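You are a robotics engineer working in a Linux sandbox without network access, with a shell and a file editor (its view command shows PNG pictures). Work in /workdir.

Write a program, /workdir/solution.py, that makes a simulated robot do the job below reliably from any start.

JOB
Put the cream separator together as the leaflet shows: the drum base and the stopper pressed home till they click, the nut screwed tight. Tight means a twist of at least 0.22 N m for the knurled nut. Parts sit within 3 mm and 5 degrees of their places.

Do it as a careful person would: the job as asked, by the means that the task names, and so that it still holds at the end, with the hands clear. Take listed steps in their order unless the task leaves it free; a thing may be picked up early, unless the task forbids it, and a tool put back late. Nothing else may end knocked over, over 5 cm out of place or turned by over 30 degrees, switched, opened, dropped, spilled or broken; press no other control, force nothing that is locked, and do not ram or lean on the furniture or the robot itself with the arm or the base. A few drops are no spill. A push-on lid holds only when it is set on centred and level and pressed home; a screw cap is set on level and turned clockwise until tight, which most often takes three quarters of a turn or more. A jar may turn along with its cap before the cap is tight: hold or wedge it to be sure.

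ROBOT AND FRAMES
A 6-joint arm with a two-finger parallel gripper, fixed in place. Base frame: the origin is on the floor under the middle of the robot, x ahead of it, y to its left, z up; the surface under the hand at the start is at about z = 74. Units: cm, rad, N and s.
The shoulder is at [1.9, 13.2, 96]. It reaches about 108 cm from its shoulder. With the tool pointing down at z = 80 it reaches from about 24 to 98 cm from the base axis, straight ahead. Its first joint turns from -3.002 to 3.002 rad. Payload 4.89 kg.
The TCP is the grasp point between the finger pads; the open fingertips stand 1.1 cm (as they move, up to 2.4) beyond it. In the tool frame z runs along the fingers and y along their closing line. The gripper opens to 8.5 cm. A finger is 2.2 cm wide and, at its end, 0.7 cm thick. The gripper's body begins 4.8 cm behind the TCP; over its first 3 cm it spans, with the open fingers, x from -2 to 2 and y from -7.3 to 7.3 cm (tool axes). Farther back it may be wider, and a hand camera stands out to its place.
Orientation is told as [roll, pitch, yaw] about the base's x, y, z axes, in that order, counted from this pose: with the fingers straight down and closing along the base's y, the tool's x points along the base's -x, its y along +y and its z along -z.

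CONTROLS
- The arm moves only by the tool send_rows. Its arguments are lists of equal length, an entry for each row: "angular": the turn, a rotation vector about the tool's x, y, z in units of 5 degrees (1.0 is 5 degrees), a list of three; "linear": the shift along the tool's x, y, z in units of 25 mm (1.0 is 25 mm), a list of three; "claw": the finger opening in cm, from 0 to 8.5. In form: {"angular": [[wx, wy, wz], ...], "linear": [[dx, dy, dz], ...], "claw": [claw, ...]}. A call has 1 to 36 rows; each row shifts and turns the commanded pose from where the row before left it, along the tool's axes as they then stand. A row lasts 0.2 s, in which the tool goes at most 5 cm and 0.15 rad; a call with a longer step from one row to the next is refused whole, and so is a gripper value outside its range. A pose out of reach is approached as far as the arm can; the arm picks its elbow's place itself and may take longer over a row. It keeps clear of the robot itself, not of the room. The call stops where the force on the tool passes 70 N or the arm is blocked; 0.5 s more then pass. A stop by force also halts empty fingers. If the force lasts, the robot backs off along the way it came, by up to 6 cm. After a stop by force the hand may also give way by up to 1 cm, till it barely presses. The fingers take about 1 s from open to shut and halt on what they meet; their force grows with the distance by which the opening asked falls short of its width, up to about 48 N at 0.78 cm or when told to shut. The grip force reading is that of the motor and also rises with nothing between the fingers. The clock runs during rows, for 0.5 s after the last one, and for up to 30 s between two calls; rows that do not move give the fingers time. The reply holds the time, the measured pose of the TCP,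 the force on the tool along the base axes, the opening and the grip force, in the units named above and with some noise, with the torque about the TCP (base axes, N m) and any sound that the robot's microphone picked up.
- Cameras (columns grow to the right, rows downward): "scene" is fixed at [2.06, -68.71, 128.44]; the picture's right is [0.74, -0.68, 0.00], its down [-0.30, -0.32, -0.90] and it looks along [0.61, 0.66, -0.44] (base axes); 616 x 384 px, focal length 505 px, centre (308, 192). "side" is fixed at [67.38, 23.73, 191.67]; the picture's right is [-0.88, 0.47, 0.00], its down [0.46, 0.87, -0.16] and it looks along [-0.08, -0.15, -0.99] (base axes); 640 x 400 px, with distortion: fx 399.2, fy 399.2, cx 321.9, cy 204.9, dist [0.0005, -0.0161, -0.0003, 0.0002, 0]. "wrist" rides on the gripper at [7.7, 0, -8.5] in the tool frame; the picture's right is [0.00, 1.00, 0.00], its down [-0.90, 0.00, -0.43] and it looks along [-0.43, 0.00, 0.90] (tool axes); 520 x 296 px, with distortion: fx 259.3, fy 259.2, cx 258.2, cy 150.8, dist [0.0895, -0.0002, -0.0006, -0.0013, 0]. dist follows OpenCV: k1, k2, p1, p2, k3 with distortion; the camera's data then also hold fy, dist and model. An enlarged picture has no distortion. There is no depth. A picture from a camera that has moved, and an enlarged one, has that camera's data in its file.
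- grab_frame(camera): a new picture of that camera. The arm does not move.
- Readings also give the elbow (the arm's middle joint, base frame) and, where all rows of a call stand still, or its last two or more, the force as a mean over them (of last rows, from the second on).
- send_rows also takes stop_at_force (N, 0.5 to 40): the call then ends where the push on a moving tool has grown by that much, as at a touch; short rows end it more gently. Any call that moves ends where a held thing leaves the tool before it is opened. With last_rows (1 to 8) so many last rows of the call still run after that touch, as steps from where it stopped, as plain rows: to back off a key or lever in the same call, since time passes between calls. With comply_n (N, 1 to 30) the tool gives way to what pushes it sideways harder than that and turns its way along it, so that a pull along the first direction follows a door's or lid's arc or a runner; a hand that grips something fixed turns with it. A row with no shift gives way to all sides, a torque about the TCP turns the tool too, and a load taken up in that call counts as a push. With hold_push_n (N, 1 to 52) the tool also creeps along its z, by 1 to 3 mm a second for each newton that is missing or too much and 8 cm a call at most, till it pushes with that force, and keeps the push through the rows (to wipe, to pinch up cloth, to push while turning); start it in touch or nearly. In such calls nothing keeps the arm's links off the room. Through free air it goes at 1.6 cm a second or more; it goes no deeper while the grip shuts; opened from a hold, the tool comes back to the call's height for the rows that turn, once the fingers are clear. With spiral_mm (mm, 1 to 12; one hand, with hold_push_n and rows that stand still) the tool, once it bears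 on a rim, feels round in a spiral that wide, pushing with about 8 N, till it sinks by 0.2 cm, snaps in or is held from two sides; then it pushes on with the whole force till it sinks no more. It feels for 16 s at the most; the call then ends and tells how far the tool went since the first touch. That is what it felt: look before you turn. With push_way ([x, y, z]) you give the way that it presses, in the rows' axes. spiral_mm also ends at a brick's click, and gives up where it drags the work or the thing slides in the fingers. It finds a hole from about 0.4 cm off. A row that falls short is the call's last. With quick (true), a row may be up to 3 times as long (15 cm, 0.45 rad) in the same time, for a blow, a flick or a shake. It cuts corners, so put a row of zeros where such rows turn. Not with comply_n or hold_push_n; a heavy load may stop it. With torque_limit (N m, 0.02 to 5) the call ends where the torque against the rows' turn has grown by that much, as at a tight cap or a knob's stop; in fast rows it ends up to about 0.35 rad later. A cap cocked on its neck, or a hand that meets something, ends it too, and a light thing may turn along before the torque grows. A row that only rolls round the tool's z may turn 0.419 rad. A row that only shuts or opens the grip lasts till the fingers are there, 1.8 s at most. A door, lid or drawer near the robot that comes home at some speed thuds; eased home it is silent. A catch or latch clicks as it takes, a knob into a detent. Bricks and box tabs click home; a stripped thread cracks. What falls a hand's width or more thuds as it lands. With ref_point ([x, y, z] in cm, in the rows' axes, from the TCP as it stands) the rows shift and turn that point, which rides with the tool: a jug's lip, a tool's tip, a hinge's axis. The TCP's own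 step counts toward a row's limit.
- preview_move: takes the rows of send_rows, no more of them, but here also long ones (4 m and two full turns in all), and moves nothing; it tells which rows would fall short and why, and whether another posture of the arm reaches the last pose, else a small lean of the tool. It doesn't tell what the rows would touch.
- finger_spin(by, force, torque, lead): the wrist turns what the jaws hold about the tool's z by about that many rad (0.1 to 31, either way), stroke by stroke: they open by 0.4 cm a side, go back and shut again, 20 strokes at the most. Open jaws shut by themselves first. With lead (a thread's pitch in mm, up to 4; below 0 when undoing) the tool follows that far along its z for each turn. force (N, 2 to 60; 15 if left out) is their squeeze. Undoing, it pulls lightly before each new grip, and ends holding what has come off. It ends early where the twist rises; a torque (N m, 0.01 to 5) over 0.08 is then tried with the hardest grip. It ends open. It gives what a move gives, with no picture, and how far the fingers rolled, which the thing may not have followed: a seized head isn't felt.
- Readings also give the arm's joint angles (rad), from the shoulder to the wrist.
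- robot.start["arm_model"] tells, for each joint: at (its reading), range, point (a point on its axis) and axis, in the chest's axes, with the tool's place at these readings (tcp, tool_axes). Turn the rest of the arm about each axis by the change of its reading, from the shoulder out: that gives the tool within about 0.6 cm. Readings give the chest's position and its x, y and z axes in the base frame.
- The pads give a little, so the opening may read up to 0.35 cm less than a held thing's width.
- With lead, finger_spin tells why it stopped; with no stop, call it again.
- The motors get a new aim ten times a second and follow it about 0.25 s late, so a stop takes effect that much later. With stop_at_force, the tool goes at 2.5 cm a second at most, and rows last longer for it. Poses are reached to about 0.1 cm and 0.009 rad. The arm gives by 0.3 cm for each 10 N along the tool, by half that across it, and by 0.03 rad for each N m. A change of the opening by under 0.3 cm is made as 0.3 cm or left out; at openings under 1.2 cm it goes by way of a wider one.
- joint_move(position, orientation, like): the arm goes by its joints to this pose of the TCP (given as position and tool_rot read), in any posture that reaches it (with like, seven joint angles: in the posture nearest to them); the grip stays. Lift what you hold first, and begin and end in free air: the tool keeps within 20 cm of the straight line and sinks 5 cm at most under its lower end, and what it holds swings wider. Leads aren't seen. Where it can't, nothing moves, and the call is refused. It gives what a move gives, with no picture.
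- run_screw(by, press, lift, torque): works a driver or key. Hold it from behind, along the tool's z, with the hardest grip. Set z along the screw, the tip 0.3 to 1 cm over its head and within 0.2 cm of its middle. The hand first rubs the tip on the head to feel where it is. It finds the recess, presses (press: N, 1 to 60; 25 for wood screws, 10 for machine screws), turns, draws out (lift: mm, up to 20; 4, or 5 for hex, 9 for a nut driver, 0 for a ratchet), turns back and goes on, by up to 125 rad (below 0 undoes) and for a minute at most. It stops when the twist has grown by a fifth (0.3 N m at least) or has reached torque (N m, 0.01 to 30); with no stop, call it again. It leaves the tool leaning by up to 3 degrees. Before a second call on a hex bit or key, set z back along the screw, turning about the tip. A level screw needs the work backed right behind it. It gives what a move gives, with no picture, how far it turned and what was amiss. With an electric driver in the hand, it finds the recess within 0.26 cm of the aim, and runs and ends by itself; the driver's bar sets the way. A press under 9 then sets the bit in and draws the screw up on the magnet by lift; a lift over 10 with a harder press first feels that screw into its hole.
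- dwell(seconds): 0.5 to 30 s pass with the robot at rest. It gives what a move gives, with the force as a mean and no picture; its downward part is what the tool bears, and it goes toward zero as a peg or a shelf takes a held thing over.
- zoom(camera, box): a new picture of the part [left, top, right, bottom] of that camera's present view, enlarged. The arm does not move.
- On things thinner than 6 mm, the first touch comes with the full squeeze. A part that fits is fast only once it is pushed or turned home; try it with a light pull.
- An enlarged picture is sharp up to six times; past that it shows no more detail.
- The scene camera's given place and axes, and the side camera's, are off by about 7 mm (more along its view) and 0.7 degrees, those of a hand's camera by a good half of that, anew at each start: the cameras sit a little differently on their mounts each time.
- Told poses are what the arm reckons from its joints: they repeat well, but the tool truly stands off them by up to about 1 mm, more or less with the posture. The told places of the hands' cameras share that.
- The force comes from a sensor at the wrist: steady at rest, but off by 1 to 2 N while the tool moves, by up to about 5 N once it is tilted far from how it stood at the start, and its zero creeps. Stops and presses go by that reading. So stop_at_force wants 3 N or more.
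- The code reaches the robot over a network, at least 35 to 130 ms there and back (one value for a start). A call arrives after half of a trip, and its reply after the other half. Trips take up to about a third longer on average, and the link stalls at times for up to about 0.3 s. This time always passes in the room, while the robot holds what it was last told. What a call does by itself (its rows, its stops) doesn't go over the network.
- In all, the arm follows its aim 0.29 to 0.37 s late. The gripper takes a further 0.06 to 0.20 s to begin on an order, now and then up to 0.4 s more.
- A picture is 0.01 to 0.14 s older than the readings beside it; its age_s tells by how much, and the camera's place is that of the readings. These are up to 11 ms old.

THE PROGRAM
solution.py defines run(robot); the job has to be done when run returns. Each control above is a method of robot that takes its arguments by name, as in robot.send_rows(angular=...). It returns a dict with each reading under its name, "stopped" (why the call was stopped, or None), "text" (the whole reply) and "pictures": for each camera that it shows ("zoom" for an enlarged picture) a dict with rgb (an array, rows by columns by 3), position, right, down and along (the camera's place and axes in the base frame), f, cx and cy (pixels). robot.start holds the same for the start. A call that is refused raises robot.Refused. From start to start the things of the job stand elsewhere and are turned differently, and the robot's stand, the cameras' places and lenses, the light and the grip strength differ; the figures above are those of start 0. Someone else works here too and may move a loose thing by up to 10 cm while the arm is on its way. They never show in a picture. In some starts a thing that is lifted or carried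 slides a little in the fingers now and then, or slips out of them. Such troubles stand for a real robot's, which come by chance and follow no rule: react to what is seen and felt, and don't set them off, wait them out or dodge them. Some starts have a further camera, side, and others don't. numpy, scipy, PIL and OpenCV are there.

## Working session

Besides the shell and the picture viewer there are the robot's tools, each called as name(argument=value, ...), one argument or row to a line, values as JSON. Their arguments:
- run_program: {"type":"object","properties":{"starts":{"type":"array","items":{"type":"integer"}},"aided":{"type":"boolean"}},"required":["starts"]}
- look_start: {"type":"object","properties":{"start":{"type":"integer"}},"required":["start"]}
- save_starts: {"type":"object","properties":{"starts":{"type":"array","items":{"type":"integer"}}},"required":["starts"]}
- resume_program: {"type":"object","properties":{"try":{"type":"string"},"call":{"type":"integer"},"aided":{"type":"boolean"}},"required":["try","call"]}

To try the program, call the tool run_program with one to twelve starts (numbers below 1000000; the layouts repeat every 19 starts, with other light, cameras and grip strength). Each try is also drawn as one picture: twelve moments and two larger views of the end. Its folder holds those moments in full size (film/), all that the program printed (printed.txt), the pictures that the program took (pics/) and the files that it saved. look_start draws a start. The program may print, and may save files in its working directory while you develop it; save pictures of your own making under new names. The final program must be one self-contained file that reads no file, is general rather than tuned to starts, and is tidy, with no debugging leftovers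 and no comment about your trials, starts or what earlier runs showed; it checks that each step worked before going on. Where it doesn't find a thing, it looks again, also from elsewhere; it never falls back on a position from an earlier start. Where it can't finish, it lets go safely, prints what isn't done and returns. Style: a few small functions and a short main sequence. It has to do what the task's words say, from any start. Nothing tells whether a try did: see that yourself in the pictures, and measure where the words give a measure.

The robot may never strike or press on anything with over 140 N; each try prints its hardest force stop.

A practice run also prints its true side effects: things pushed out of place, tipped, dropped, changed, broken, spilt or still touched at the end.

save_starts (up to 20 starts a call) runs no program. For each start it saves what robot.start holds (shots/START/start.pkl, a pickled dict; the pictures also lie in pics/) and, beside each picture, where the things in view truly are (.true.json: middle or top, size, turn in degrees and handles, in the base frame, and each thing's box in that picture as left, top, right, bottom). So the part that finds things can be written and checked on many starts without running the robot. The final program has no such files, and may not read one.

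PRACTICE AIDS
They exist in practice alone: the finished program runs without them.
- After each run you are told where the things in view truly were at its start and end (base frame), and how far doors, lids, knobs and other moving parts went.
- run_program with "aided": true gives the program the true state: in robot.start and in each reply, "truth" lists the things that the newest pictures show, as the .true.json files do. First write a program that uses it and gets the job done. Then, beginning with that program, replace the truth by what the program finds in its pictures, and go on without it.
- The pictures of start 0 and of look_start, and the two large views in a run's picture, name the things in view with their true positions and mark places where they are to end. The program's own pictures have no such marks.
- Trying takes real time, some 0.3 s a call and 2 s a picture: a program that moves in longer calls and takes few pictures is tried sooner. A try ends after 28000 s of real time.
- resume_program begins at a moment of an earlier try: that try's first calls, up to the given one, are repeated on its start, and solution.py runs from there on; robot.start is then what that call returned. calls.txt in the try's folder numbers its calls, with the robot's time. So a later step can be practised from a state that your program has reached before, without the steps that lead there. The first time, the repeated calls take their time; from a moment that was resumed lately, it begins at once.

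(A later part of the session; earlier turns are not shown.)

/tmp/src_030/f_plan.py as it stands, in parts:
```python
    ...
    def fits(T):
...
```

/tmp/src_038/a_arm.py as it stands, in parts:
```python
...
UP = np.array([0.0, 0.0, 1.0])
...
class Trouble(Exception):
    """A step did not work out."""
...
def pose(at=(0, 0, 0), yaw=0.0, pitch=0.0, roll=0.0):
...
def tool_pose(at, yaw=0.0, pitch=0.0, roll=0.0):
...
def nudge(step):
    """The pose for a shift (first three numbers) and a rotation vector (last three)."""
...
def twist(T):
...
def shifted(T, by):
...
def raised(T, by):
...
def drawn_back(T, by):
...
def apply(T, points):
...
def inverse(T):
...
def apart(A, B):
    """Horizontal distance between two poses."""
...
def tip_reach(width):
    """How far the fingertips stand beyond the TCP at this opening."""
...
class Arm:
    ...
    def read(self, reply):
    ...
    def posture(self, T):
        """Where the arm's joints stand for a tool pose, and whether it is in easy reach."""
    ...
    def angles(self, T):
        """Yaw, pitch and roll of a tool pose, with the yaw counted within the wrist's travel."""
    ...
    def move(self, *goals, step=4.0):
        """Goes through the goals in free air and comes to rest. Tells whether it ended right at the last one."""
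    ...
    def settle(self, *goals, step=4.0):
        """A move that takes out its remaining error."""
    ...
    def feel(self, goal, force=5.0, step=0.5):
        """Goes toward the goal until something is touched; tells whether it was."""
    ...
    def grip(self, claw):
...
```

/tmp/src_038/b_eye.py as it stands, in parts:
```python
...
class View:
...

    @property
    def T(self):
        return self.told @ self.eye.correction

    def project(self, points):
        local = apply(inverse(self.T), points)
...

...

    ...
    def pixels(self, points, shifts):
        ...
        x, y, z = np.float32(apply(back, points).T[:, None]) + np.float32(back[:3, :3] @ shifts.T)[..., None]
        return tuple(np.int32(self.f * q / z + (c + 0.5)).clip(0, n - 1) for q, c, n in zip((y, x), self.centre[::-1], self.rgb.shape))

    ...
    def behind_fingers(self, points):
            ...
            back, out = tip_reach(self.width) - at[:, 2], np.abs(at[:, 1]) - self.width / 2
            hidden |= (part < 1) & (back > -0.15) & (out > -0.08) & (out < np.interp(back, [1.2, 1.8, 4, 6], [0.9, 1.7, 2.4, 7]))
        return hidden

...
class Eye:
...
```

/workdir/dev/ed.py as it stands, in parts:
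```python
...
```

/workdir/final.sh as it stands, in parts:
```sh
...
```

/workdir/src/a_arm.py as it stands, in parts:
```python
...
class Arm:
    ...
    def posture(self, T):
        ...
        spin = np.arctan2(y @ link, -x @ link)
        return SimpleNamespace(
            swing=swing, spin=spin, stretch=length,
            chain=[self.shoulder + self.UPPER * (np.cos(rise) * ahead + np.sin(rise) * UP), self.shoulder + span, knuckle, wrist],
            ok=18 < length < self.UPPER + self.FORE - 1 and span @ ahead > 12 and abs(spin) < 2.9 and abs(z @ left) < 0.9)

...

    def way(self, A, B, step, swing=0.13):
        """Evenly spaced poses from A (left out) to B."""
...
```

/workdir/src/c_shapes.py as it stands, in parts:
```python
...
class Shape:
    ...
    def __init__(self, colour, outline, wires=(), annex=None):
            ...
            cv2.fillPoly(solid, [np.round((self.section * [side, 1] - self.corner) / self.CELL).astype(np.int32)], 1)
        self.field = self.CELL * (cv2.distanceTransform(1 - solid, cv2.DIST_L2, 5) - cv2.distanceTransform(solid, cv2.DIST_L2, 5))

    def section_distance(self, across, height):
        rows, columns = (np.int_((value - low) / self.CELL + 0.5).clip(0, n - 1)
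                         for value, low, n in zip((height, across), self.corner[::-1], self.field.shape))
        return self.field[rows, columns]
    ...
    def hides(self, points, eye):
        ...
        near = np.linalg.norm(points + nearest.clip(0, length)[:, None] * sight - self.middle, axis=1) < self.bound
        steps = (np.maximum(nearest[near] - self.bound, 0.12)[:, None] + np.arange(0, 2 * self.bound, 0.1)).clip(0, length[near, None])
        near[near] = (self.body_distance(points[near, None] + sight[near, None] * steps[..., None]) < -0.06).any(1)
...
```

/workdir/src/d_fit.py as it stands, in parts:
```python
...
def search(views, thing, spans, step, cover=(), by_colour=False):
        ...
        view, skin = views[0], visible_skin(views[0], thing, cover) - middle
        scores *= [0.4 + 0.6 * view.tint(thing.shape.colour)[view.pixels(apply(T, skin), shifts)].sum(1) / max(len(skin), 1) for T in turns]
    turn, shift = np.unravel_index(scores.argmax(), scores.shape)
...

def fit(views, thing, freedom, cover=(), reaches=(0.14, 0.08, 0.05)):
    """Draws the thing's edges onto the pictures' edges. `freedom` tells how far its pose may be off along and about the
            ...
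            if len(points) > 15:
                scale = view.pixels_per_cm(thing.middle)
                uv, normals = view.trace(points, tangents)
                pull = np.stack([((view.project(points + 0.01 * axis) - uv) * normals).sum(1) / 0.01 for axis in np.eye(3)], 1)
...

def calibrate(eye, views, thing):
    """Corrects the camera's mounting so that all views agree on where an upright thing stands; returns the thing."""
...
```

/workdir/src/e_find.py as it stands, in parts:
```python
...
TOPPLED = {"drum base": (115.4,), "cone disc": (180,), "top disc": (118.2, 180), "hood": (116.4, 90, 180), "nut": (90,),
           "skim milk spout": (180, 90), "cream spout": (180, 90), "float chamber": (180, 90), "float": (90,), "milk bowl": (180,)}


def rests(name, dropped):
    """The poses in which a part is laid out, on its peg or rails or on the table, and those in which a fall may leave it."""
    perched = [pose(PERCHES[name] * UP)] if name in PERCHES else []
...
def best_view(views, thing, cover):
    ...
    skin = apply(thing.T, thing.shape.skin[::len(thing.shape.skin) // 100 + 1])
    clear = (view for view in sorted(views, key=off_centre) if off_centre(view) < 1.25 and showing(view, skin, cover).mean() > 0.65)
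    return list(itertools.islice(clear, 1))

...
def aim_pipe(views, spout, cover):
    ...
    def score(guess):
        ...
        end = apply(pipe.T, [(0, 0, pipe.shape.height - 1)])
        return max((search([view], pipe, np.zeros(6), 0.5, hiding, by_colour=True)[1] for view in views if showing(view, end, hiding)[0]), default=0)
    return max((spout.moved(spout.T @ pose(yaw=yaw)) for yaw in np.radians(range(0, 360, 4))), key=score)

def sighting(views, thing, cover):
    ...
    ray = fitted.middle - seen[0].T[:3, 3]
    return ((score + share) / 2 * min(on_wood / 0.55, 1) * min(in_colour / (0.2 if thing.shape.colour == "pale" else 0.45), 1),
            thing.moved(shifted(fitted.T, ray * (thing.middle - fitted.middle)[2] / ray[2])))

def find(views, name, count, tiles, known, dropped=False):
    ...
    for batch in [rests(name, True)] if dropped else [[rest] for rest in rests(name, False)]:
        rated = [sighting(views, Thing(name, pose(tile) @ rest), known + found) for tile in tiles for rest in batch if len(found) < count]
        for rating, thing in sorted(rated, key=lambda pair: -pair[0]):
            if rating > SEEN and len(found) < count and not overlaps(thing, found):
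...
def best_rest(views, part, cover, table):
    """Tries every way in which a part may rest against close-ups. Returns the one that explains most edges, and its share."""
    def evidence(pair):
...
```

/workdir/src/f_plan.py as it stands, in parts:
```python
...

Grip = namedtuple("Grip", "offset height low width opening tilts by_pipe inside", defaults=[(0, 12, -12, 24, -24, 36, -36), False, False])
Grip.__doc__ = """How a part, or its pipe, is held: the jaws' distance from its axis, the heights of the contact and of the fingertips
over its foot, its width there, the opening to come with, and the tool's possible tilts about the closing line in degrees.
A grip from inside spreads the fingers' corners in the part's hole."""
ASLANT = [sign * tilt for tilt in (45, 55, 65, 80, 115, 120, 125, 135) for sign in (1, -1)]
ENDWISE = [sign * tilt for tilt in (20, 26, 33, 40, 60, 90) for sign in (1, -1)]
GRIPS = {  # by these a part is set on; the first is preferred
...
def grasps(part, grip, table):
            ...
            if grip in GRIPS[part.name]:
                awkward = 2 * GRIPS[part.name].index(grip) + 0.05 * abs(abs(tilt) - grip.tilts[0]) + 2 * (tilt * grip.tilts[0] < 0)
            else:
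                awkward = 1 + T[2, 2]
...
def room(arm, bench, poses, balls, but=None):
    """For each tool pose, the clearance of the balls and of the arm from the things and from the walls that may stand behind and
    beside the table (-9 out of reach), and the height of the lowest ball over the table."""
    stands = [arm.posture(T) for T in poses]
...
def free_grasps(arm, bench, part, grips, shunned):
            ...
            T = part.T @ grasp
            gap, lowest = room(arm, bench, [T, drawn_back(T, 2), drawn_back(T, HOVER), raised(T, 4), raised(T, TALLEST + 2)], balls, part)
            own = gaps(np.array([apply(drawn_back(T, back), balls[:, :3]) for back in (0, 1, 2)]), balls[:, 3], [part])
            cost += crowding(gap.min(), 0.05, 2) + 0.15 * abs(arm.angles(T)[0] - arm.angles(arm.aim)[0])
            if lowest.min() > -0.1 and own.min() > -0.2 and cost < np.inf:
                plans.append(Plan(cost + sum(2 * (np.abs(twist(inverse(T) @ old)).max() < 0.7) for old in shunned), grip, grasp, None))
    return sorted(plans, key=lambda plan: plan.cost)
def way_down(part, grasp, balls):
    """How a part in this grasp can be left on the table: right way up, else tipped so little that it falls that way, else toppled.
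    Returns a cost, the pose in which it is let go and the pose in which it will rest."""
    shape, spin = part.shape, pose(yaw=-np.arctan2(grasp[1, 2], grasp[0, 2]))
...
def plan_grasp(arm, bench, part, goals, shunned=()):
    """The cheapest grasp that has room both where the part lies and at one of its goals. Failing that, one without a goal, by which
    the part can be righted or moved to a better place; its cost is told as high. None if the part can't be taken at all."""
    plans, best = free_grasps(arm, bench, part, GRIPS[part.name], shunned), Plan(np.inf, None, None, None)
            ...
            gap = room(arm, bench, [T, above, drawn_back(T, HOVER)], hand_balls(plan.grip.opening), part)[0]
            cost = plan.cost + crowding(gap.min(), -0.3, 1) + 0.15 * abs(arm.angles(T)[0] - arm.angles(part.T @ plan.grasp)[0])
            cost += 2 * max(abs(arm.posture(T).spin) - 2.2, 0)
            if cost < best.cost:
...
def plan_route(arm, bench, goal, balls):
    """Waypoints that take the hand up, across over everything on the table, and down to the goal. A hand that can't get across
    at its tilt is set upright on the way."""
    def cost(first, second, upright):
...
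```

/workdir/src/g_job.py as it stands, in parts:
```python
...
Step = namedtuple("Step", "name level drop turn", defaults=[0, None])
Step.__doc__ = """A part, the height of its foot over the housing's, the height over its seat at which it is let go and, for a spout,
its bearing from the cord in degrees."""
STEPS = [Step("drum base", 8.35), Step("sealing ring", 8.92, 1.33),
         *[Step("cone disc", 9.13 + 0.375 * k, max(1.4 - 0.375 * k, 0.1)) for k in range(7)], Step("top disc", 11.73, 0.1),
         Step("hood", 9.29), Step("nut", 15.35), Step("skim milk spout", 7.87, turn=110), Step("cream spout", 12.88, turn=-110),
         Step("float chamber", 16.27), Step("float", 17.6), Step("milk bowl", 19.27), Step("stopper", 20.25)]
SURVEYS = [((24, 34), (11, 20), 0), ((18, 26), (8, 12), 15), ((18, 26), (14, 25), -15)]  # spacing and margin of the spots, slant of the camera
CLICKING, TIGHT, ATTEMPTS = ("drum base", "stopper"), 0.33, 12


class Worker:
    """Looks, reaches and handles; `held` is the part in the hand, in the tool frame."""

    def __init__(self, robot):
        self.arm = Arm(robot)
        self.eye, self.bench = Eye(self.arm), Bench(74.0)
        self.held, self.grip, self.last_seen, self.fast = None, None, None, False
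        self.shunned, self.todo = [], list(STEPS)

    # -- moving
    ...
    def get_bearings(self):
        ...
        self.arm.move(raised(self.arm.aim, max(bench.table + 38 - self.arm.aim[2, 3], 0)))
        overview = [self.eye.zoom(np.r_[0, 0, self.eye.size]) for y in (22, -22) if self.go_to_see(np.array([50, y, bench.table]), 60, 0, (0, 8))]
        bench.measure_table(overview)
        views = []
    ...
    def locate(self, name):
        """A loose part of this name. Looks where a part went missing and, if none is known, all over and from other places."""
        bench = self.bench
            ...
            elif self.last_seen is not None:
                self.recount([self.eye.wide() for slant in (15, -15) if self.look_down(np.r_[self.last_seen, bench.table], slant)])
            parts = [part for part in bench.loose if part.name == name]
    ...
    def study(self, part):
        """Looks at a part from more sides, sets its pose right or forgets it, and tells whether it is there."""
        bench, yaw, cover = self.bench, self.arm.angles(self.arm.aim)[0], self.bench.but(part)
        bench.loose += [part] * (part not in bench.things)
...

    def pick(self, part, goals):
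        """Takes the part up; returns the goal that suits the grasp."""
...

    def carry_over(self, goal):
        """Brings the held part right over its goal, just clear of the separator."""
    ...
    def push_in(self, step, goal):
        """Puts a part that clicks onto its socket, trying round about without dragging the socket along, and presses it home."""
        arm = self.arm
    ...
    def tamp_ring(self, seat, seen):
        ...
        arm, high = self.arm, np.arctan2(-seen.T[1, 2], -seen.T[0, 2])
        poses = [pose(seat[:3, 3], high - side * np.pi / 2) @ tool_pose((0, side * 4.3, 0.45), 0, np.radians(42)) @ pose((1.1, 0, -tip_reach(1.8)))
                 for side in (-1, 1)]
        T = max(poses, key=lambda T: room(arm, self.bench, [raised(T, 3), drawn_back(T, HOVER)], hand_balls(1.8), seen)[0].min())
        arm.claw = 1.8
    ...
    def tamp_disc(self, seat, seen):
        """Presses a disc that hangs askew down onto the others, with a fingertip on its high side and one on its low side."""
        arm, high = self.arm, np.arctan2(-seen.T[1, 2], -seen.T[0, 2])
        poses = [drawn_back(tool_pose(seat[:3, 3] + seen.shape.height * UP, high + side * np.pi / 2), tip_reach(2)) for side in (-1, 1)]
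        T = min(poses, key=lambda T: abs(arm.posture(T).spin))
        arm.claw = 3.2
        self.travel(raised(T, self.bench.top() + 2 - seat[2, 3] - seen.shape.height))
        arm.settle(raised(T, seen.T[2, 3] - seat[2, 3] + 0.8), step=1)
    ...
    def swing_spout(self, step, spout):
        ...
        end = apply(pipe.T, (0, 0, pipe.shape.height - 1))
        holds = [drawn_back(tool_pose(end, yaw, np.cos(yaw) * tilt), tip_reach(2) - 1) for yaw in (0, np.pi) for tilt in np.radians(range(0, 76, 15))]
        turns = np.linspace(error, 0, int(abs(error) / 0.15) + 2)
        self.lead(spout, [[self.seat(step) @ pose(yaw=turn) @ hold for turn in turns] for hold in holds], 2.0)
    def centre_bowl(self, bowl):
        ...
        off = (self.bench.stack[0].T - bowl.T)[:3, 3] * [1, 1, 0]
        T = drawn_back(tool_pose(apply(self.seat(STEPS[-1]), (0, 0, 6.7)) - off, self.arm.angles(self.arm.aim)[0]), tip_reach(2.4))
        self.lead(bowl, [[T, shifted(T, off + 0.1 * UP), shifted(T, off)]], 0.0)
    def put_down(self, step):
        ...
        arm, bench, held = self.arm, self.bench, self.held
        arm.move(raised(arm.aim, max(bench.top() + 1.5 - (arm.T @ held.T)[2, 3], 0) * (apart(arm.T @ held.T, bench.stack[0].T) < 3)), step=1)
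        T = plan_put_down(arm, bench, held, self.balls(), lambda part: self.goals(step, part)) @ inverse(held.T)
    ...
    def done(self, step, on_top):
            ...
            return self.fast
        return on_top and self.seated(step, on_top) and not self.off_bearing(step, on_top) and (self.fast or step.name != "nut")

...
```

```bash
cd /workdir; cat > /tmp/e.py <<'EOF'
exec(open('dev/ed.py').read())
sub('a','''        return SimpleNamespace(
            swing=swing, spin=spin, stretch=length,
            chain=[self.shoulder + self.UPPER * (np.cos(rise) * ahead + np.sin(rise) * UP), self.shoulder + span, knuckle, wrist],
''','''        elbow = self.shoulder + self.UPPER * (np.cos(rise) * ahead + np.sin(rise) * UP)
        return SimpleNamespace(
            swing=swing, spin=spin, chain=[elbow, self.shoulder + span, knuckle, wrist],
''')
sub('b','''.clip(0, n - 1) for q, c, n in zip((y, x)''','''.clip(0, n - 1)
                     for q, c, n in zip((y, x)''')
sub('b','''            hidden |= (part < 1) & (back > -0.15) & (out > -0.08) & (out < np.interp(back, [1.2, 1.8, 4, 6], [0.9, 1.7, 2.4, 7]))''',
'''            thickness = np.interp(back, [1.2, 1.8, 4, 6], [0.9, 1.7, 2.4, 7])
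            hidden |= (part < 1) & (back > -0.15) & (out > -0.08) & (out < thickness)''')
sub('c','''        self.field = self.CELL * (cv2.distanceTransform(1 - solid, cv2.DIST_L2, 5) - cv2.distanceTransform(solid, cv2.DIST_L2, 5))''',
'''        outer, inner = (cv2.distanceTransform(mask, cv2.DIST_L2, 5) for mask in (1 - solid, solid))
        self.field = self.CELL * (outer - inner)''')
sub('c','''        steps = (np.maximum(nearest[near] - self.bound, 0.12)[:, None] + np.arange(0, 2 * self.bound, 0.1)).clip(0, length[near, None])''',
'''        entry = np.maximum(nearest[near] - self.bound, 0.12)
        steps = (entry[:, None] + np.arange(0, 2 * self.bound, 0.1)).clip(0, length[near, None])''')
sub('d','''        scores *= [0.4 + 0.6 * view.tint(thing.shape.colour)[view.pixels(apply(T, skin), shifts)].sum(1) / max(len(skin), 1) for T in turns]''',
'''        tinted = view.tint(thing.shape.colour)
        scores *= [0.4 + 0.6 * tinted[view.pixels(apply(T, skin), shifts)].sum(1) / max(len(skin), 1) for T in turns]''')
between('d','def fit(views','def calibrate','''def edge_pulls(view, thing, cover, centre, reach):
    """For each edge point in the view, how it moves in the picture as the thing shifts and turns about the centre, and
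    how far off the picture's edge lies. None if too little shows."""
    points, tangents = visible_edges(view, thing, cover)
    if len(points) <= 15:
        return None
    uv, normals = view.trace(points, tangents)
    pull = np.stack([((view.project(points + 0.01 * axis) - uv) * normals).sum(1) / 0.01 for axis in np.eye(3)], 1)
    scale = view.pixels_per_cm(thing.middle)
    offsets = view.edge_offsets(uv, normals, max(2, round(reach * scale)))
    return np.c_[pull, np.cross(points - centre, pull)], offsets, np.full(len(points), scale)


def fit(views, thing, freedom, cover=(), reaches=(0.14, 0.08, 0.05)):
    """Draws the thing's edges onto the pictures' edges. `freedom` tells how far its pose may be off along and about the
    base's axes. Returns the thing at its new pose and the share of its edges that was found."""
    frame, total, share = pose(thing.middle), np.zeros(6), 0.0
    prior = np.diag(1 / np.maximum(freedom, 1e-6) ** 2)
    for reach in reaches:
        pulls = list(filter(None, (edge_pulls(view, thing, cover, frame[:3, 3], reach) for view in views)))
        if not pulls:
            return thing, 0.0
        slopes, offsets, scales = map(np.concatenate, zip(*pulls))
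        found, step = np.isfinite(offsets), np.zeros(6)
        slopes, offsets, slack = slopes[found], offsets[found], np.maximum(0.7, 0.4 * reaches[-1] * scales[found])
        for width in (3, 2, 1, 1, 0.7, 0.7):
            weights = 0.2 / slack ** 2 / (1 + ((offsets - slopes @ step) / (width * slack)) ** 2) ** 2
            step = np.linalg.solve(slopes.T * weights @ slopes + prior, slopes.T * weights @ offsets - prior @ total)
        thing, total = thing.moved(frame @ nudge(step) @ inverse(frame) @ thing.T), total + step
        share = np.sum(np.abs(offsets - slopes @ step) < 1.75 * slack) / len(found)
    return thing, share


def match(views, guess, cover, aside, rise=0.0, tilt=0.0, step=0.15):
    """Searches so far round the guess and fits. A spout's bearing is judged by its pipe alone, and the spout doesn't
    count as found if the pipe is missing where it should show."""
    piped = bool(guess.shape.annex) and sum(len(visible_edges(view, guess.pipe, [guess, *cover])[0]) for view in views) > 40
    turn = 0.1 * (piped or guess.lying)
    seen = search(views, guess, (aside, aside, rise, tilt, tilt, turn * (tilt == 0)), step, cover)[0]
    seen, share = fit(views, seen, (0.3, 0.3, 0.3, 0.1, 0.1, turn) if rise else (0.3, 0.3, 0.05, 0, 0, turn), cover)
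    if piped:
        share = min(share, 2 * fit(views, seen.pipe, (0.1, 0.1, 0.1, 0, 0, 0), [seen, *cover], (0.15,))[1])
    return seen, share


''')
sub('e','''"float chamber": (180, 90), "float": (90,), "milk''','''"float chamber": (180, 90), "float": (90,),
           "milk''')
sub('e','"""The poses in which a part is laid out, on its peg or rails or on the table, and those in which a fall may leave it."""','"""The poses in which a part is laid out, on a peg, on rails or on the table, and those a fall may leave it in."""')
sub('e','''    clear = (view for view in sorted(views, key=off_centre) if off_centre''','''    clear = (view for view in sorted(views, key=off_centre)
             if off_centre''')
sub('e','''    scale = view.pixels_per_cm(thing.middle)
    low, high = (np.int_(view.project(thing.middle) + side * (thing.shape.bound + TILE / 2) * scale).clip(0) for side in (-1, 1))''','''    scale, reach = view.pixels_per_cm(thing.middle), thing.shape.bound + TILE / 2
    low, high = (np.int_(view.project(thing.middle) + side * reach * scale).clip(0) for side in (-1, 1))''')
sub('e','''by_colour=True)[1] for view in views if showing(view, end''','''by_colour=True)[1]
                    for view in views if showing(view, end''')
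sub('e','''    return ((score + share) / 2 * min(on_wood / 0.55, 1) * min(in_colour / (0.2 if thing.shape.colour == "pale" else 0.45), 1),
            thing.moved(shifted(fitted.T, ray * (thing.middle - fitted.middle)[2] / ray[2])))''','''    enough = 0.2 if thing.shape.colour == "pale" else 0.45
    rating = (score + share) / 2 * min(on_wood / 0.55, 1) * min(in_colour / enough, 1)
    return rating, thing.moved(shifted(fitted.T, ray * (thing.middle - fitted.middle)[2] / ray[2]))''')
sub('e','''known + found) for tile in tiles''','''known + found)
                 for tile in tiles''')
sub('e','"""Tries every way in which a part may rest against close-ups. Returns the one that explains most edges, and its share."""','"""Of all ways in which a part may rest, the one that explains most edges in the close-ups, and its share."""')
between('f','Grip = namedtuple(','ASLANT =','''Grip = namedtuple("Grip", "offset height low width opening tilts by_pipe inside",
                  defaults=[(0, 12, -12, 24, -24, 36, -36), False, False])
Grip.__doc__ = """How a part, or its pipe, is held: the jaws' distance from its axis, the heights of the contact and of
the fingertips over its foot, its width there, the opening to come with, and the tool's possible tilts about the closing
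line in degrees. A grip from inside spreads the fingers' corners in the part's hole."""
''')
sub('f','''                awkward = 2 * GRIPS[part.name].index(grip) + 0.05 * abs(abs(tilt) - grip.tilts[0]) + 2 * (tilt * grip.tilts[0] < 0)''','''                awkward = 2 * GRIPS[part.name].index(grip)
                awkward += 0.05 * abs(abs(tilt) - grip.tilts[0]) + 2 * (tilt * grip.tilts[0] < 0)''')
sub('f','''walls that may stand behind and
    beside the table (-9 out of reach), and the height of the lowest ball over the table."""''','''walls that may stand
    behind and beside the table (-9 out of reach), and the height of the lowest ball over the table."""''')
sub('f','''            gap, lowest = room(arm, bench, [T, drawn_back(T, 2), drawn_back(T, HOVER), raised(T, 4), raised(T, TALLEST + 2)], balls, part)''','''            poses = [T, drawn_back(T, 2), drawn_back(T, HOVER), raised(T, 4), raised(T, TALLEST + 2)]
            gap, lowest = room(arm, bench, poses, balls, part)''')
sub('f','''                plans.append(Plan(cost + sum(2 * (np.abs(twist(inverse(T) @ old)).max() < 0.7) for old in shunned), grip, grasp, None))''','''                tried = sum(np.abs(twist(inverse(T) @ old)).max() < 0.7 for old in shunned)
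                plans.append(Plan(cost + 2 * tried, grip, grasp, None))''')
sub('f','''so little that it falls that way, else toppled.
    Returns a cost''','''so little that it falls that way,
    else toppled. Returns a cost''')
sub('f','''Failing that, one without a goal, by which
    the part can be righted or moved to a better place; its cost is told as high. None if the part can't be taken at all."""''','''Failing that, a costly
    one without a goal, by which the part can be righted or moved to a better place. None if it can't be taken at all."""''')
sub('f','''            cost = plan.cost + crowding(gap.min(), -0.3, 1) + 0.15 * abs(arm.angles(T)[0] - arm.angles(part.T @ plan.grasp)[0])
            cost += 2 * max(abs(arm.posture(T).spin) - 2.2, 0)''','''            cost = plan.cost + crowding(gap.min(), -0.3, 1) + 2 * max(abs(arm.posture(T).spin) - 2.2, 0)
            cost += 0.15 * abs(arm.angles(T)[0] - arm.angles(part.T @ plan.grasp)[0])''')
sub('f','''A hand that can't get across
    at its tilt is''','''A hand that can't
    get across at its tilt is''')
between('g','Step.__doc__','CLICKING,','''Step.__doc__ = """A part, the height of its foot over the housing's, the height over its seat at which it is let go and,
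for a spout, its bearing from the cord in degrees."""
STEPS = [
    Step("drum base", 8.35),
    Step("sealing ring", 8.92, 1.33),
    *[Step("cone disc", 9.13 + 0.375 * k, max(1.4 - 0.375 * k, 0.1)) for k in range(7)],
    Step("top disc", 11.73, 0.1),
    Step("hood", 9.29),
    Step("nut", 15.35),
    Step("skim milk spout", 7.87, turn=110),
    Step("cream spout", 12.88, turn=-110),
    Step("float chamber", 16.27),
    Step("float", 17.6),
    Step("milk bowl", 19.27),
    Step("stopper", 20.25),
]
Survey = namedtuple("Survey", "spacing margin slant")
SURVEYS = [Survey((24, 34), (11, 20), 0), Survey((18, 26), (8, 12), 15), Survey((18, 26), (14, 25), -15)]
''')
sub('g','''for y in (22, -22) if self.go_to_see(np''','''for y in (22, -22)
                    if self.go_to_see(np''')
sub('g','"""A loose part of this name. Looks where a part went missing and, if none is known, all over and from other places."""','"""A loose part of this name. Looks where one went missing and, if none is known, all over and from elsewhere."""')
sub('g','''                self.recount([self.eye.wide() for slant in (15, -15) if self.look_down(np.r_[self.last_seen, bench.table], slant)])''','''                spot = np.r_[self.last_seen, bench.table]
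                self.recount([self.eye.wide() for slant in (15, -15) if self.look_down(spot, slant)])''')
sub('g','"""Puts a part that clicks onto its socket, trying round about without dragging the socket along, and presses it home."""','"""Finds the socket of a part that clicks, trying round about without dragging it along, and presses it home."""')
sub('g','''        poses = [pose(seat[:3, 3], high - side * np.pi / 2) @ tool_pose((0, side * 4.3, 0.45), 0, np.radians(42)) @ pose((1.1, 0, -tip_reach(1.8)))
                 for side in (-1, 1)]
        T = max(poses, key=lambda T: room(arm, self.bench, [raised(T, 3), drawn_back(T, HOVER)], hand_balls(1.8), seen)[0].min())''','''        corner, balls = tool_pose((0, 0, 0.45), 0, np.radians(42)) @ pose((1.1, 0, -tip_reach(1.8))), hand_balls(1.8)
        poses = [pose(seat[:3, 3], high - side * np.pi / 2) @ shifted(corner, (0, side * 4.3, 0)) for side in (-1, 1)]
        T = max(poses, key=lambda T: room(arm, self.bench, [raised(T, 3), drawn_back(T, HOVER)], balls, seen)[0].min())''')
sub('g','"""Presses a disc that hangs askew down onto the others, with a fingertip on its high side and one on its low side."""','"""Presses a disc that hangs askew down onto the others, with a fingertip on its high and on its low side."""')
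sub('g','''        poses = [drawn_back(tool_pose(seat[:3, 3] + seen.shape.height * UP, high + side * np.pi / 2), tip_reach(2)) for side in (-1, 1)]''','''        top = seat[:3, 3] + seen.shape.height * UP
        poses = [drawn_back(tool_pose(top, high + side * np.pi / 2), tip_reach(2)) for side in (-1, 1)]''')
sub('g','self.bench.top() + 2 - seat[2, 3] - seen.shape.height))','self.bench.top() + 2 - top[2]))')
sub('g','''tip_reach(2) - 1) for yaw in (0, np.pi)''','''tip_reach(2) - 1)
                 for yaw in (0, np.pi)''')
sub('g','''        T = drawn_back(tool_pose(apply(self.seat(STEPS[-1]), (0, 0, 6.7)) - off, self.arm.angles(self.arm.aim)[0]), tip_reach(2.4))''','''        knob = apply(self.seat(STEPS[-1]), (0, 0, 6.7)) - off
        T = drawn_back(tool_pose(knob, self.arm.yaw), tip_reach(2.4))''')
sub('g','''        arm.move(raised(arm.aim, max(bench.top() + 1.5 - (arm.T @ held.T)[2, 3], 0) * (apart(arm.T @ held.T, bench.stack[0].T) < 3)), step=1)''','''        if apart(arm.T @ held.T, bench.stack[0].T) < 3:
            arm.move(raised(arm.aim, max(bench.top() + 1.5 - (arm.T @ held.T)[2, 3], 0)), step=1)''')
sub('g','''        return on_top and self.seated(step, on_top) and not self.off_bearing(step, on_top) and (self.fast or step.name != "nut")''','''        in_place = on_top and self.seated(step, on_top) and not self.off_bearing(step, on_top)
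        return in_place and (self.fast or step.name != "nut")''')
sub('g','self.arm.angles(self.arm.aim)[0]','self.arm.yaw',0)
sub('g','arm.angles(arm.aim)[0]','arm.yaw',0)
sub('f','arm.angles(arm.aim)[0]','arm.yaw',0)
sub('a','''    def way(self, A, B''','''    @property
    def yaw(self):
        return self.angles(self.aim)[0]

    def way(self, A, B''')
between('g','    def pick(self, part','    def carry_over','''    def approach(self, part, goals):
        """Brings the hand over a part, with a close look on the way. Returns the plan for taking it."""
        arm = self.arm
        for seen in (False, True):
            plan = plan_grasp(arm, self.bench, part, goals, self.shunned)
            if plan is None:
                raise Trouble(f"there is no room to take the {part.name}")
            hover, arm.claw = drawn_back(part.T @ plan.grasp, HOVER), plan.grip.opening
            if np.linalg.norm(twist(inverse(arm.aim) @ hover) * np.repeat((1, 6), 3)) > 1.5:
                self.travel(hover)
            if not seen:
                self.sight(part)
        return plan

    def pick(self, part, goals):
        """Takes the part up; returns the goal that suits the grasp."""
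        arm, self.last_seen = self.arm, part.middle[:2]
        plan = self.approach(part, goals)
        T, self.grip = part.T @ plan.grasp, plan.grip
        self.shunned.append(T)
        self.bench.forget(part)
        arm.settle(drawn_back(T, 3.5))
        if arm.feel(T, 6):
            if np.linalg.norm(arm.T[:3, 3] - T[:3, 3]) > 0.3:
                raise Trouble(f"something is in the way at the {part.name}")
            arm.move(raised(arm.aim, 0.08))
        if not 0.3 * self.grip.width < arm.grip(self.grip.width if self.grip.inside else 0) < self.grip.width + 0.5:
            raise Trouble(f"the fingers missed the {part.name}")
        self.held = part.moved(inverse(arm.T) @ part.T)
        arm.move(raised(arm.aim, 4), step=1)
        self.check_hold()
        return plan.goal

''')
EOF
python3 /tmp/e.py; grep -n "stretch" src/*.py; ./final.sh; awk 'length>124 {print FILENAME":"FNR": "$0}' src/*.py; cat > /tmp/cmp.py <<'EOF'
import glob,pickle,numpy as np,sys
exec(open('/workdir/dev/dv.py').read())
old={}
for f in sorted(glob.glob('/tmp/src_038/*.py')): exec(open(f).read(),old)
print(all(np.allclose(SHAPES[k].section,old['SHAPES'][k].section) and np.allclose(SHAPES[k].circles,old['SHAPES'][k].circles) and np.allclose(SHAPES[k].field,old['SHAPES'][k].field) for k in SHAPES))
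v,things=start_view(0)
for n,T in things[:6]:
    if n in SHAPES:
        a=match([v],Thing(n,T),[],1.2,0.3,0.1); b=old['match']([v],old['Thing'](n,T),[],1.2,0.3,0.1); print(n,round(a[1],3),round(b[1],3),np.abs(a[0].T-b[0].T).max()<1e-9)
EOF
python3 /tmp/cmp.py; python3 dev/t8.py runs/030_start16/bench.pkl | tail -3 | cut -c1-250
```

```text
True
sealing ring 0.722 0.722 True
cone disc 0.85 0.85 True
cone disc 0.903 0.903 True
cone disc 0.956 0.956 True
cone disc 0.92 0.92 True
cone disc 0.814 0.814 True
runs/030_start16/bench.pkl 6s seali 5.2/41 | cone  1.3 | cone  1.3 | cone  1.3 | cone  1.3 | skim  2.8/11 | stopp 1.5/17
```

```bash
cd /workdir; ./final.sh; md5sum solution.py; cp solution.py /tmp/final_039.py; cp -r src /tmp/src_039
```

```text
e9f5b1acac40f9e1d241e2d240f7f7d8  solution.py
```

run_program(
  starts=[100,101,102,103,104,105],
)

```text
start 100: the program ran to its end; ended at 949 s after 405 calls; force stops 0; side effects: none; picture: runs/039_start100/film.png
truly, at the start (base frame, cm): sealing ring middle [67.6, 32.0, 75.9], turned -72.0 degrees; cone disc middle [46.0, 38.8, 77.1], turned -94.0 degrees; cone disc middle [45.4, 30.3, 77.1], turned -94.0 degrees; cone disc middle [44.8, 21.8, 77.1], turned -94.0 degrees; cone disc middle [44.3, 13.3, 77.1], turned -94.0 degrees; cone disc middle [54.4, 38.2, 77.1], turned -94.0 degrees; cone disc middle [53.9, 29.8, 77.1], turned -94.0 degrees; cone disc middle [53.3, 21.3, 77.1], turned -94.0 degrees; top disc middle [52.8, 12.8, 77.5], turned -94.0 degrees; drum hood middle [68.2, 19.6, 77.0], turned -147.0 degrees; skim milk spout middle [50.6, -23.8, 76.9], turned -58.0 degrees; cream spout middle [53.8, -45.9, 76.1], turned 3.0 degrees; float chamber middle [80.3, -18.8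, 75.9], turned -66.0 degrees; yellow float middle [71.3, 6.6, 74.8], turned 60.0 degrees; milk bowl middle [79.3, -45.0, 77.5], turned -79.0 degrees; drum base middle [47.7, -1.4, 77.9], turned 106.0 degrees
truly, at the end (base frame, cm): sealing ring middle [59.0, -5.1, 83.1], turned -67.0 degrees; cone disc middle [59.0, -5.0, 86.3], turned -88.0 degrees; cone disc middle [59.0, -5.0, 85.6], turned -89.0 degrees; cone disc middle [59.0, -5.1, 84.8], turned -89.0 degrees; cone disc middle [59.0, -5.1, 84.1], turned -91.0 degrees; cone disc middle [59.0, -5.0, 85.9], turned -89.0 degrees; cone disc middle [59.0, -5.0, 85.2], turned -89.0 degrees; cone disc middle [59.0, -5.1, 84.5], turned -90.0 degrees; top disc middle [59.0, -5.0, 87.1], turned -89.0 degrees; drum hood middle [59.0, -5.0, 86.3], turned -148.0 degrees; skim milk spout middle [58.0, -2.2, 84.7], turned 109.0 degrees; cream spout middle [58.1, -7.1, 88.9], turned -111.0 degrees; float chamber middle [59.0, -5.1, 92.1], turned -67.0 degrees; yellow float middle [58.9, -5.1, 92.3], turned 60.0 degrees; milk bowl middle [58.9, -5.1, 96.7], turned -80.0 degrees; drum base middle [59.0, -5.0, 86.3], turned 106.0 degrees
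The separator is put together.

start 101: the program ran to its end; ended at 1005 s after 419 calls; force stops 0; side effects: none; picture: runs/039_start101/film.png
truly, at the start (base frame, cm): sealing ring middle [68.7, 33.9, 75.9], turned -64.0 degrees; cone disc middle [43.3, 39.6, 77.1], turned -87.0 degrees; cone disc middle [43.7, 31.1, 77.1], turned -87.0 degrees; cone disc middle [44.1, 22.6, 77.1], turned -87.0 degrees; cone disc middle [44.5, 14.1, 77.1], turned -87.0 degrees; cone disc middle [51.7, 40.0, 77.1], turned -87.0 degrees; cone disc middle [52.2, 31.5, 77.1], turned -87.0 degrees; cone disc middle [52.6, 23.0, 77.1], turned -87.0 degrees; top disc middle [53.0, 14.5, 77.5], turned -87.0 degrees; drum hood middle [65.5, 21.9, 77.0], turned -117.0 degrees; skim milk spout middle [47.2, -15.5, 76.9], turned 6.0 degrees; cream spout middle [44.5, -42.6, 76.1], turned -146.0 degrees; float chamber middle [64.6, -20.3, 75.9], turned -95.0 degrees; yellow float middle [81.1, -19.0, 74.8], turned 173.0 degrees; milk bowl middle [68.5, -41.1, 77.5], turned 153.0 degrees; drum base middle [70.5, 10.3, 77.9], turned 169.0 degrees
truly, at the end (base frame, cm): sealing ring middle [59.1, 0.0, 83.1], turned -100.0 degrees; cone disc middle [59.0, -0.1, 86.3], turned -85.0 degrees; cone disc middle [59.0, 0.0, 85.6], turned -85.0 degrees; cone disc middle [59.0, 0.0, 84.9], turned -86.0 degrees; cone disc middle [59.0, 0.0, 84.1], turned -88.0 degrees; cone disc middle [59.0, 0.0, 86.0], turned -85.0 degrees; cone disc middle [59.0, 0.0, 85.2], turned -85.0 degrees; cone disc middle [59.0, 0.0, 84.5], turned -87.0 degrees; top disc middle [59.0, -0.1, 87.1], turned -81.0 degrees; drum hood middle [59.0, -0.1, 86.3], turned -117.0 degrees;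 skim milk spout middle [58.0, 2.8, 84.7], turned 108.0 degrees; cream spout middle [58.2, -2.2, 88.9], turned -110.0 degrees; float chamber middle [59.1, 0.0, 92.1], turned -94.0 degrees; yellow float middle [59.0, -0.1, 92.3], turned 173.0 degrees; milk bowl middle [58.9, -0.1, 96.7], turned 155.0 degrees; drum base middle [59.0, 0.0, 86.3], turned 169.0 degrees
Going over it again, as the hood is not where it was.
The separator is put together.

start 102: the program ran to its end; ended at 926 s after 402 calls; force stops 0; side effects: none; picture: runs/039_start102/film.png
truly, at the start (base frame, cm): sealing ring middle [65.2, 28.6, 75.9], turned -90.0 degrees; cone disc middle [45.3, 38.7, 77.1], turned -91.0 degrees; cone disc middle [45.2, 30.2, 77.1], turned -91.0 degrees; cone disc middle [45.1, 21.7, 77.1], turned -91.0 degrees; cone disc middle [44.9, 13.2, 77.1], turned -91.0 degrees; cone disc middle [53.8, 38.6, 77.1], turned -91.0 degrees; cone disc middle [53.7, 30.1, 77.1], turned -91.0 degrees; cone disc middle [53.6, 21.6, 77.1], turned -91.0 degrees; top disc middle [53.4, 13.1, 77.5], turned -91.0 degrees; drum hood middle [72.3, 19.1, 77.0], turned -99.0 degrees; skim milk spout middle [51.6, -22.5, 76.9], turned 108.0 degrees; cream spout middle [51.9, -49.8, 76.1], turned 111.0 degrees; float chamber middle [46.2, -1.7, 75.9], turned 19.0 degrees; yellow float middle [82.0, -11.2, 74.8], turned -110.0 degrees; milk bowl middle [73.7, -32.6, 77.5], turned 32.0 degrees; drum base middle [68.4, 8.7, 77.9], turned -85.0 degrees
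truly, at the end (base frame, cm): sealing ring middle [58.9, -5.0, 83.1], turned -88.0 degrees; cone disc middle [59.0, -5.0, 86.3], turned -87.0 degrees; cone disc middle [59.0, -5.0, 85.6], turned -87.0 degrees; cone disc middle [59.0, -5.0, 84.8], turned -88.0 degrees; cone disc middle [58.9, -5.0, 84.1], turned -90.0 degrees; cone disc middle [59.0, -5.0, 85.9], turned -87.0 degrees; cone disc middle [59.0, -5.0, 85.2], turned -87.0 degrees; cone disc middle [58.9, -5.0, 84.5], turned -89.0 degrees; top disc middle [59.0, -5.0, 87.1], turned -87.0 degrees; drum hood middle [59.0, -5.0, 86.3], turned -100.0 degrees; skim milk spout middle [57.9, -2.1, 84.7], turned 111.0 degrees; cream spout middle [58.3, -7.1, 88.9], turned -110.0 degrees; float chamber middle [59.1, -5.1, 92.1], turned 19.0 degrees; yellow float middle [59.1, -5.0, 92.3], turned -110.0 degrees; milk bowl middle [59.1, -5.0, 96.7], turned 30.0 degrees; drum base middle [59.0, -5.0, 86.3], turned -86.0 degrees
The separator is put together.

start 103: the program ran to its end; ended at 990 s after 416 calls; force stops 0; side effects: none; picture: runs/039_start103/film.png
truly, at the start (base frame, cm): sealing ring middle [77.7, 28.7, 75.9], turned -104.0 degrees; cone disc middle [53.5, 33.6, 77.1], turned -89.0 degrees; cone disc middle [53.7, 25.1, 77.1], turned -89.0 degrees; cone disc middle [53.8, 16.6, 77.1], turned -89.0 degrees; cone disc middle [53.9, 8.1, 77.1], turned -89.0 degrees; cone disc middle [62.0, 33.7, 77.1], turned -89.0 degrees; cone disc middle [62.2, 25.3, 77.1], turned -89.0 degrees; cone disc middle [62.3, 16.8, 77.1], turned -89.0 degrees; top disc middle [62.4, 8.3, 77.5], turned -89.0 degrees; drum hood middle [80.4, 11.1, 77.0], turned -85.0 degrees; skim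 milk spout middle [58.9, -25.8, 76.9], turned -170.0 degrees; cream spout middle [64.0, -46.5, 76.1], turned -154.0 degrees; float chamber middle [90.5, -22.5, 75.9], turned -76.0 degrees; yellow float middle [77.9, -21.8, 74.8], turned -169.0 degrees; milk bowl middle [85.3, -48.5, 77.5], turned -70.0 degrees; drum base middle [54.2, -8.5, 77.9], turned -128.0 degrees
truly, at the end (base frame, cm): sealing ring middle [68.9, -10.0, 83.1], turned -102.0 degrees; cone disc middle [69.0, -10.0, 86.3], turned -86.0 degrees; cone disc middle [68.9, -10.0, 85.6], turned -86.0 degrees; cone disc middle [68.9, -10.0, 84.8], turned -85.0 degrees; cone disc middle [68.9, -10.0, 84.1], turned -86.0 degrees; cone disc middle [69.0, -10.0, 85.9], turned -86.0 degrees; cone disc middle [68.9, -10.0, 85.2], turned -86.0 degrees; cone disc middle [68.9, -10.0, 84.5], turned -85.0 degrees; top disc middle [69.0, -10.0, 87.1], turned -86.0 degrees; drum hood middle [69.0, -10.0, 86.3], turned -85.0 degrees; skim milk spout middle [68.0, -7.2, 84.7], turned 110.0 degrees; cream spout middle [68.3, -12.1, 88.9], turned -110.0 degrees; float chamber middle [69.1, -10.1, 92.1], turned -76.0 degrees; yellow float middle [69.1, -10.0, 92.3], turned -169.0 degrees; milk bowl middle [69.1, -10.0, 96.7], turned -70.0 degrees; drum base middle [69.0, -10.0, 86.3], turned -124.0 degrees
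Going over it again, as the fingers missed the drum base.
The separator is put together.

start 104: the program ran to its end; ended at 1037 s after 439 calls; force stops 0; side effects: none; picture: runs/039_start104/film.png
truly, at the start (base frame, cm): sealing ring middle [66.8, 35.8, 75.9], turned -100.0 degrees; cone disc middle [45.2, 40.2, 77.1], turned -93.0 degrees; cone disc middle [44.8, 31.7, 77.1], turned -93.0 degrees; cone disc middle [44.4, 23.2, 77.1], turned -93.0 degrees; cone disc middle [44.0, 14.7, 77.1], turned -93.0 degrees; cone disc middle [53.6, 39.8, 77.1], turned -93.0 degrees; cone disc middle [53.2, 31.3, 77.1], turned -93.0 degrees; cone disc middle [52.8, 22.8, 77.1], turned -93.0 degrees; top disc middle [52.4, 14.3, 77.5], turned -93.0 degrees; drum hood middle [69.7, 23.5, 77.0], turned -27.0 degrees; skim milk spout middle [55.2, -19.0, 76.9], turned 40.0 degrees; cream spout middle [44.4, -42.0, 76.1], turned 126.0 degrees; float chamber middle [79.2, -20.6, 75.9], turned 66.0 degrees; yellow float middle [70.8, -7.9, 74.8], turned 173.0 degrees; milk bowl middle [67.0, -42.6, 77.5], turned -33.0 degrees; drum base middle [65.7, 11.6, 77.9], turned -55.0 degrees
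truly, at the end (base frame, cm): sealing ring middle [59.0, 0.0, 83.1], turned -95.0 degrees; cone disc middle [59.0, 0.0, 86.3], turned -90.0 degrees; cone disc middle [59.0, 0.0, 85.6], turned -90.0 degrees; cone disc middle [59.0, 0.0, 84.8], turned -91.0 degrees; cone disc middle [58.9, 0.0, 84.1], turned -88.0 degrees; cone disc middle [59.0, 0.0, 85.9], turned -90.0 degrees; cone disc middle [58.9, 0.0, 85.2], turned -90.0 degrees; cone disc middle [59.0, 0.0, 84.5], turned -92.0 degrees; top disc middle [59.0, 0.0, 87.1], turned -90.0 degrees; drum hood middle [59.0, 0.1, 86.3], turned -27.0 degrees; skim milk spout middle [58.0, 2.8, 84.7], turned 110.0 degrees; cream spout middle [58.2, -2.1, 88.9], turned -110.0 degrees; float chamber middle [59.0, -0.1, 92.1], turned 66.0 degrees; yellow float middle [59.0, 0.0, 92.3], turned 173.0 degrees; milk bowl middle [59.0, -0.1, 96.7], turned -30.0 degrees; drum base middle [59.0, 0.0, 86.3], turned -56.0 degrees
Going over it again, as the stopper can only be set on from a better place.
Going over it again, as the arm was stopped on its way: stopped in row 14: the held thing left the tool; the commanded pose is now the measured one.
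The separator is put together.

start 105: the program ran to its end; ended at 976 s after 400 calls; force stops 0; side effects: none; picture: runs/039_start105/film.png
truly, at the start (base frame, cm): sealing ring middle [64.9, 25.0, 75.9], turned -89.0 degrees; cone disc middle [45.4, 30.7, 77.1], turned -95.0 degrees; cone disc middle [44.7, 22.2, 77.1], turned -95.0 degrees; cone disc middle [43.9, 13.7, 77.1], turned -95.0 degrees; cone disc middle [43.2, 5.3, 77.1], turned -95.0 degrees; cone disc middle [53.9, 29.9, 77.1], turned -95.0 degrees; cone disc middle [53.1, 21.4, 77.1], turned -95.0 degrees; cone disc middle [52.4, 13.0, 77.1], turned -95.0 degrees; top disc middle [51.6, 4.5, 77.5], turned -95.0 degrees; drum hood middle [68.1, 14.5, 77.0], turned 25.0 degrees; skim milk spout middle [50.9, -30.3, 76.9], turned 96.0 degrees; cream spout middle [46.5, -52.4, 76.1], turned 19.0 degrees; float chamber middle [69.9, -29.3, 75.9], turned -82.0 degrees; yellow float middle [78.2, -17.2, 74.8], turned -113.0 degrees; milk bowl middle [70.8, -51.7, 77.5], turned 46.0 degrees; drum base middle [68.5, 3.0, 77.9], turned 140.0 degrees
truly, at the end (base frame, cm): sealing ring middle [59.1, -10.0, 83.1], turned -90.0 degrees; cone disc middle [59.0, -10.0, 86.3], turned -93.0 degrees; cone disc middle [59.0, -10.0, 85.6], turned -93.0 degrees; cone disc middle [59.0, -10.0, 84.8], turned -94.0 degrees; cone disc middle [59.0, -10.0, 84.1], turned -96.0 degrees; cone disc middle [59.0, -10.0, 85.9], turned -93.0 degrees; cone disc middle [59.0, -10.0, 85.2], turned -93.0 degrees; cone disc middle [59.0, -10.0, 84.5], turned -95.0 degrees; top disc middle [59.0, -10.0, 87.1], turned -93.0 degrees; drum hood middle [59.0, -10.0, 86.3], turned 25.0 degrees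; skim milk spout middle [57.9, -7.1, 84.7], turned 111.0 degrees; cream spout middle [58.3, -12.1, 88.9], turned -109.0 degrees; float chamber middle [58.9, -10.0, 92.1], turned -82.0 degrees; yellow float middle [58.9, -10.0, 92.3], turned -113.0 degrees; milk bowl middle [58.9, -9.9, 96.7], turned 47.0 degrees; drum base middle [59.0, -10.0, 86.3], turned 139.0 degrees
The separator is put together.
```

```bash
cd /workdir; ls runs/039_start104 runs/039_start104/film; python3 - <<'EOF'
from PIL import Image
im=Image.open('/workdir/runs/039_start104/film.png'); print(im.size)
EOF
```

```text
runs/039_start104:
calls.txt
film
film.png
pics
printed.txt
solution.py

runs/039_start104/film:
00_0s.png
01_30s.png
02_58s.png
03_114s.png
04_178s.png
05_225s.png
06_283s.png
07_358s.png
08_444s.png
09_701s.png
10_865s.png
11_1037s.png
(1280, 1000)
```

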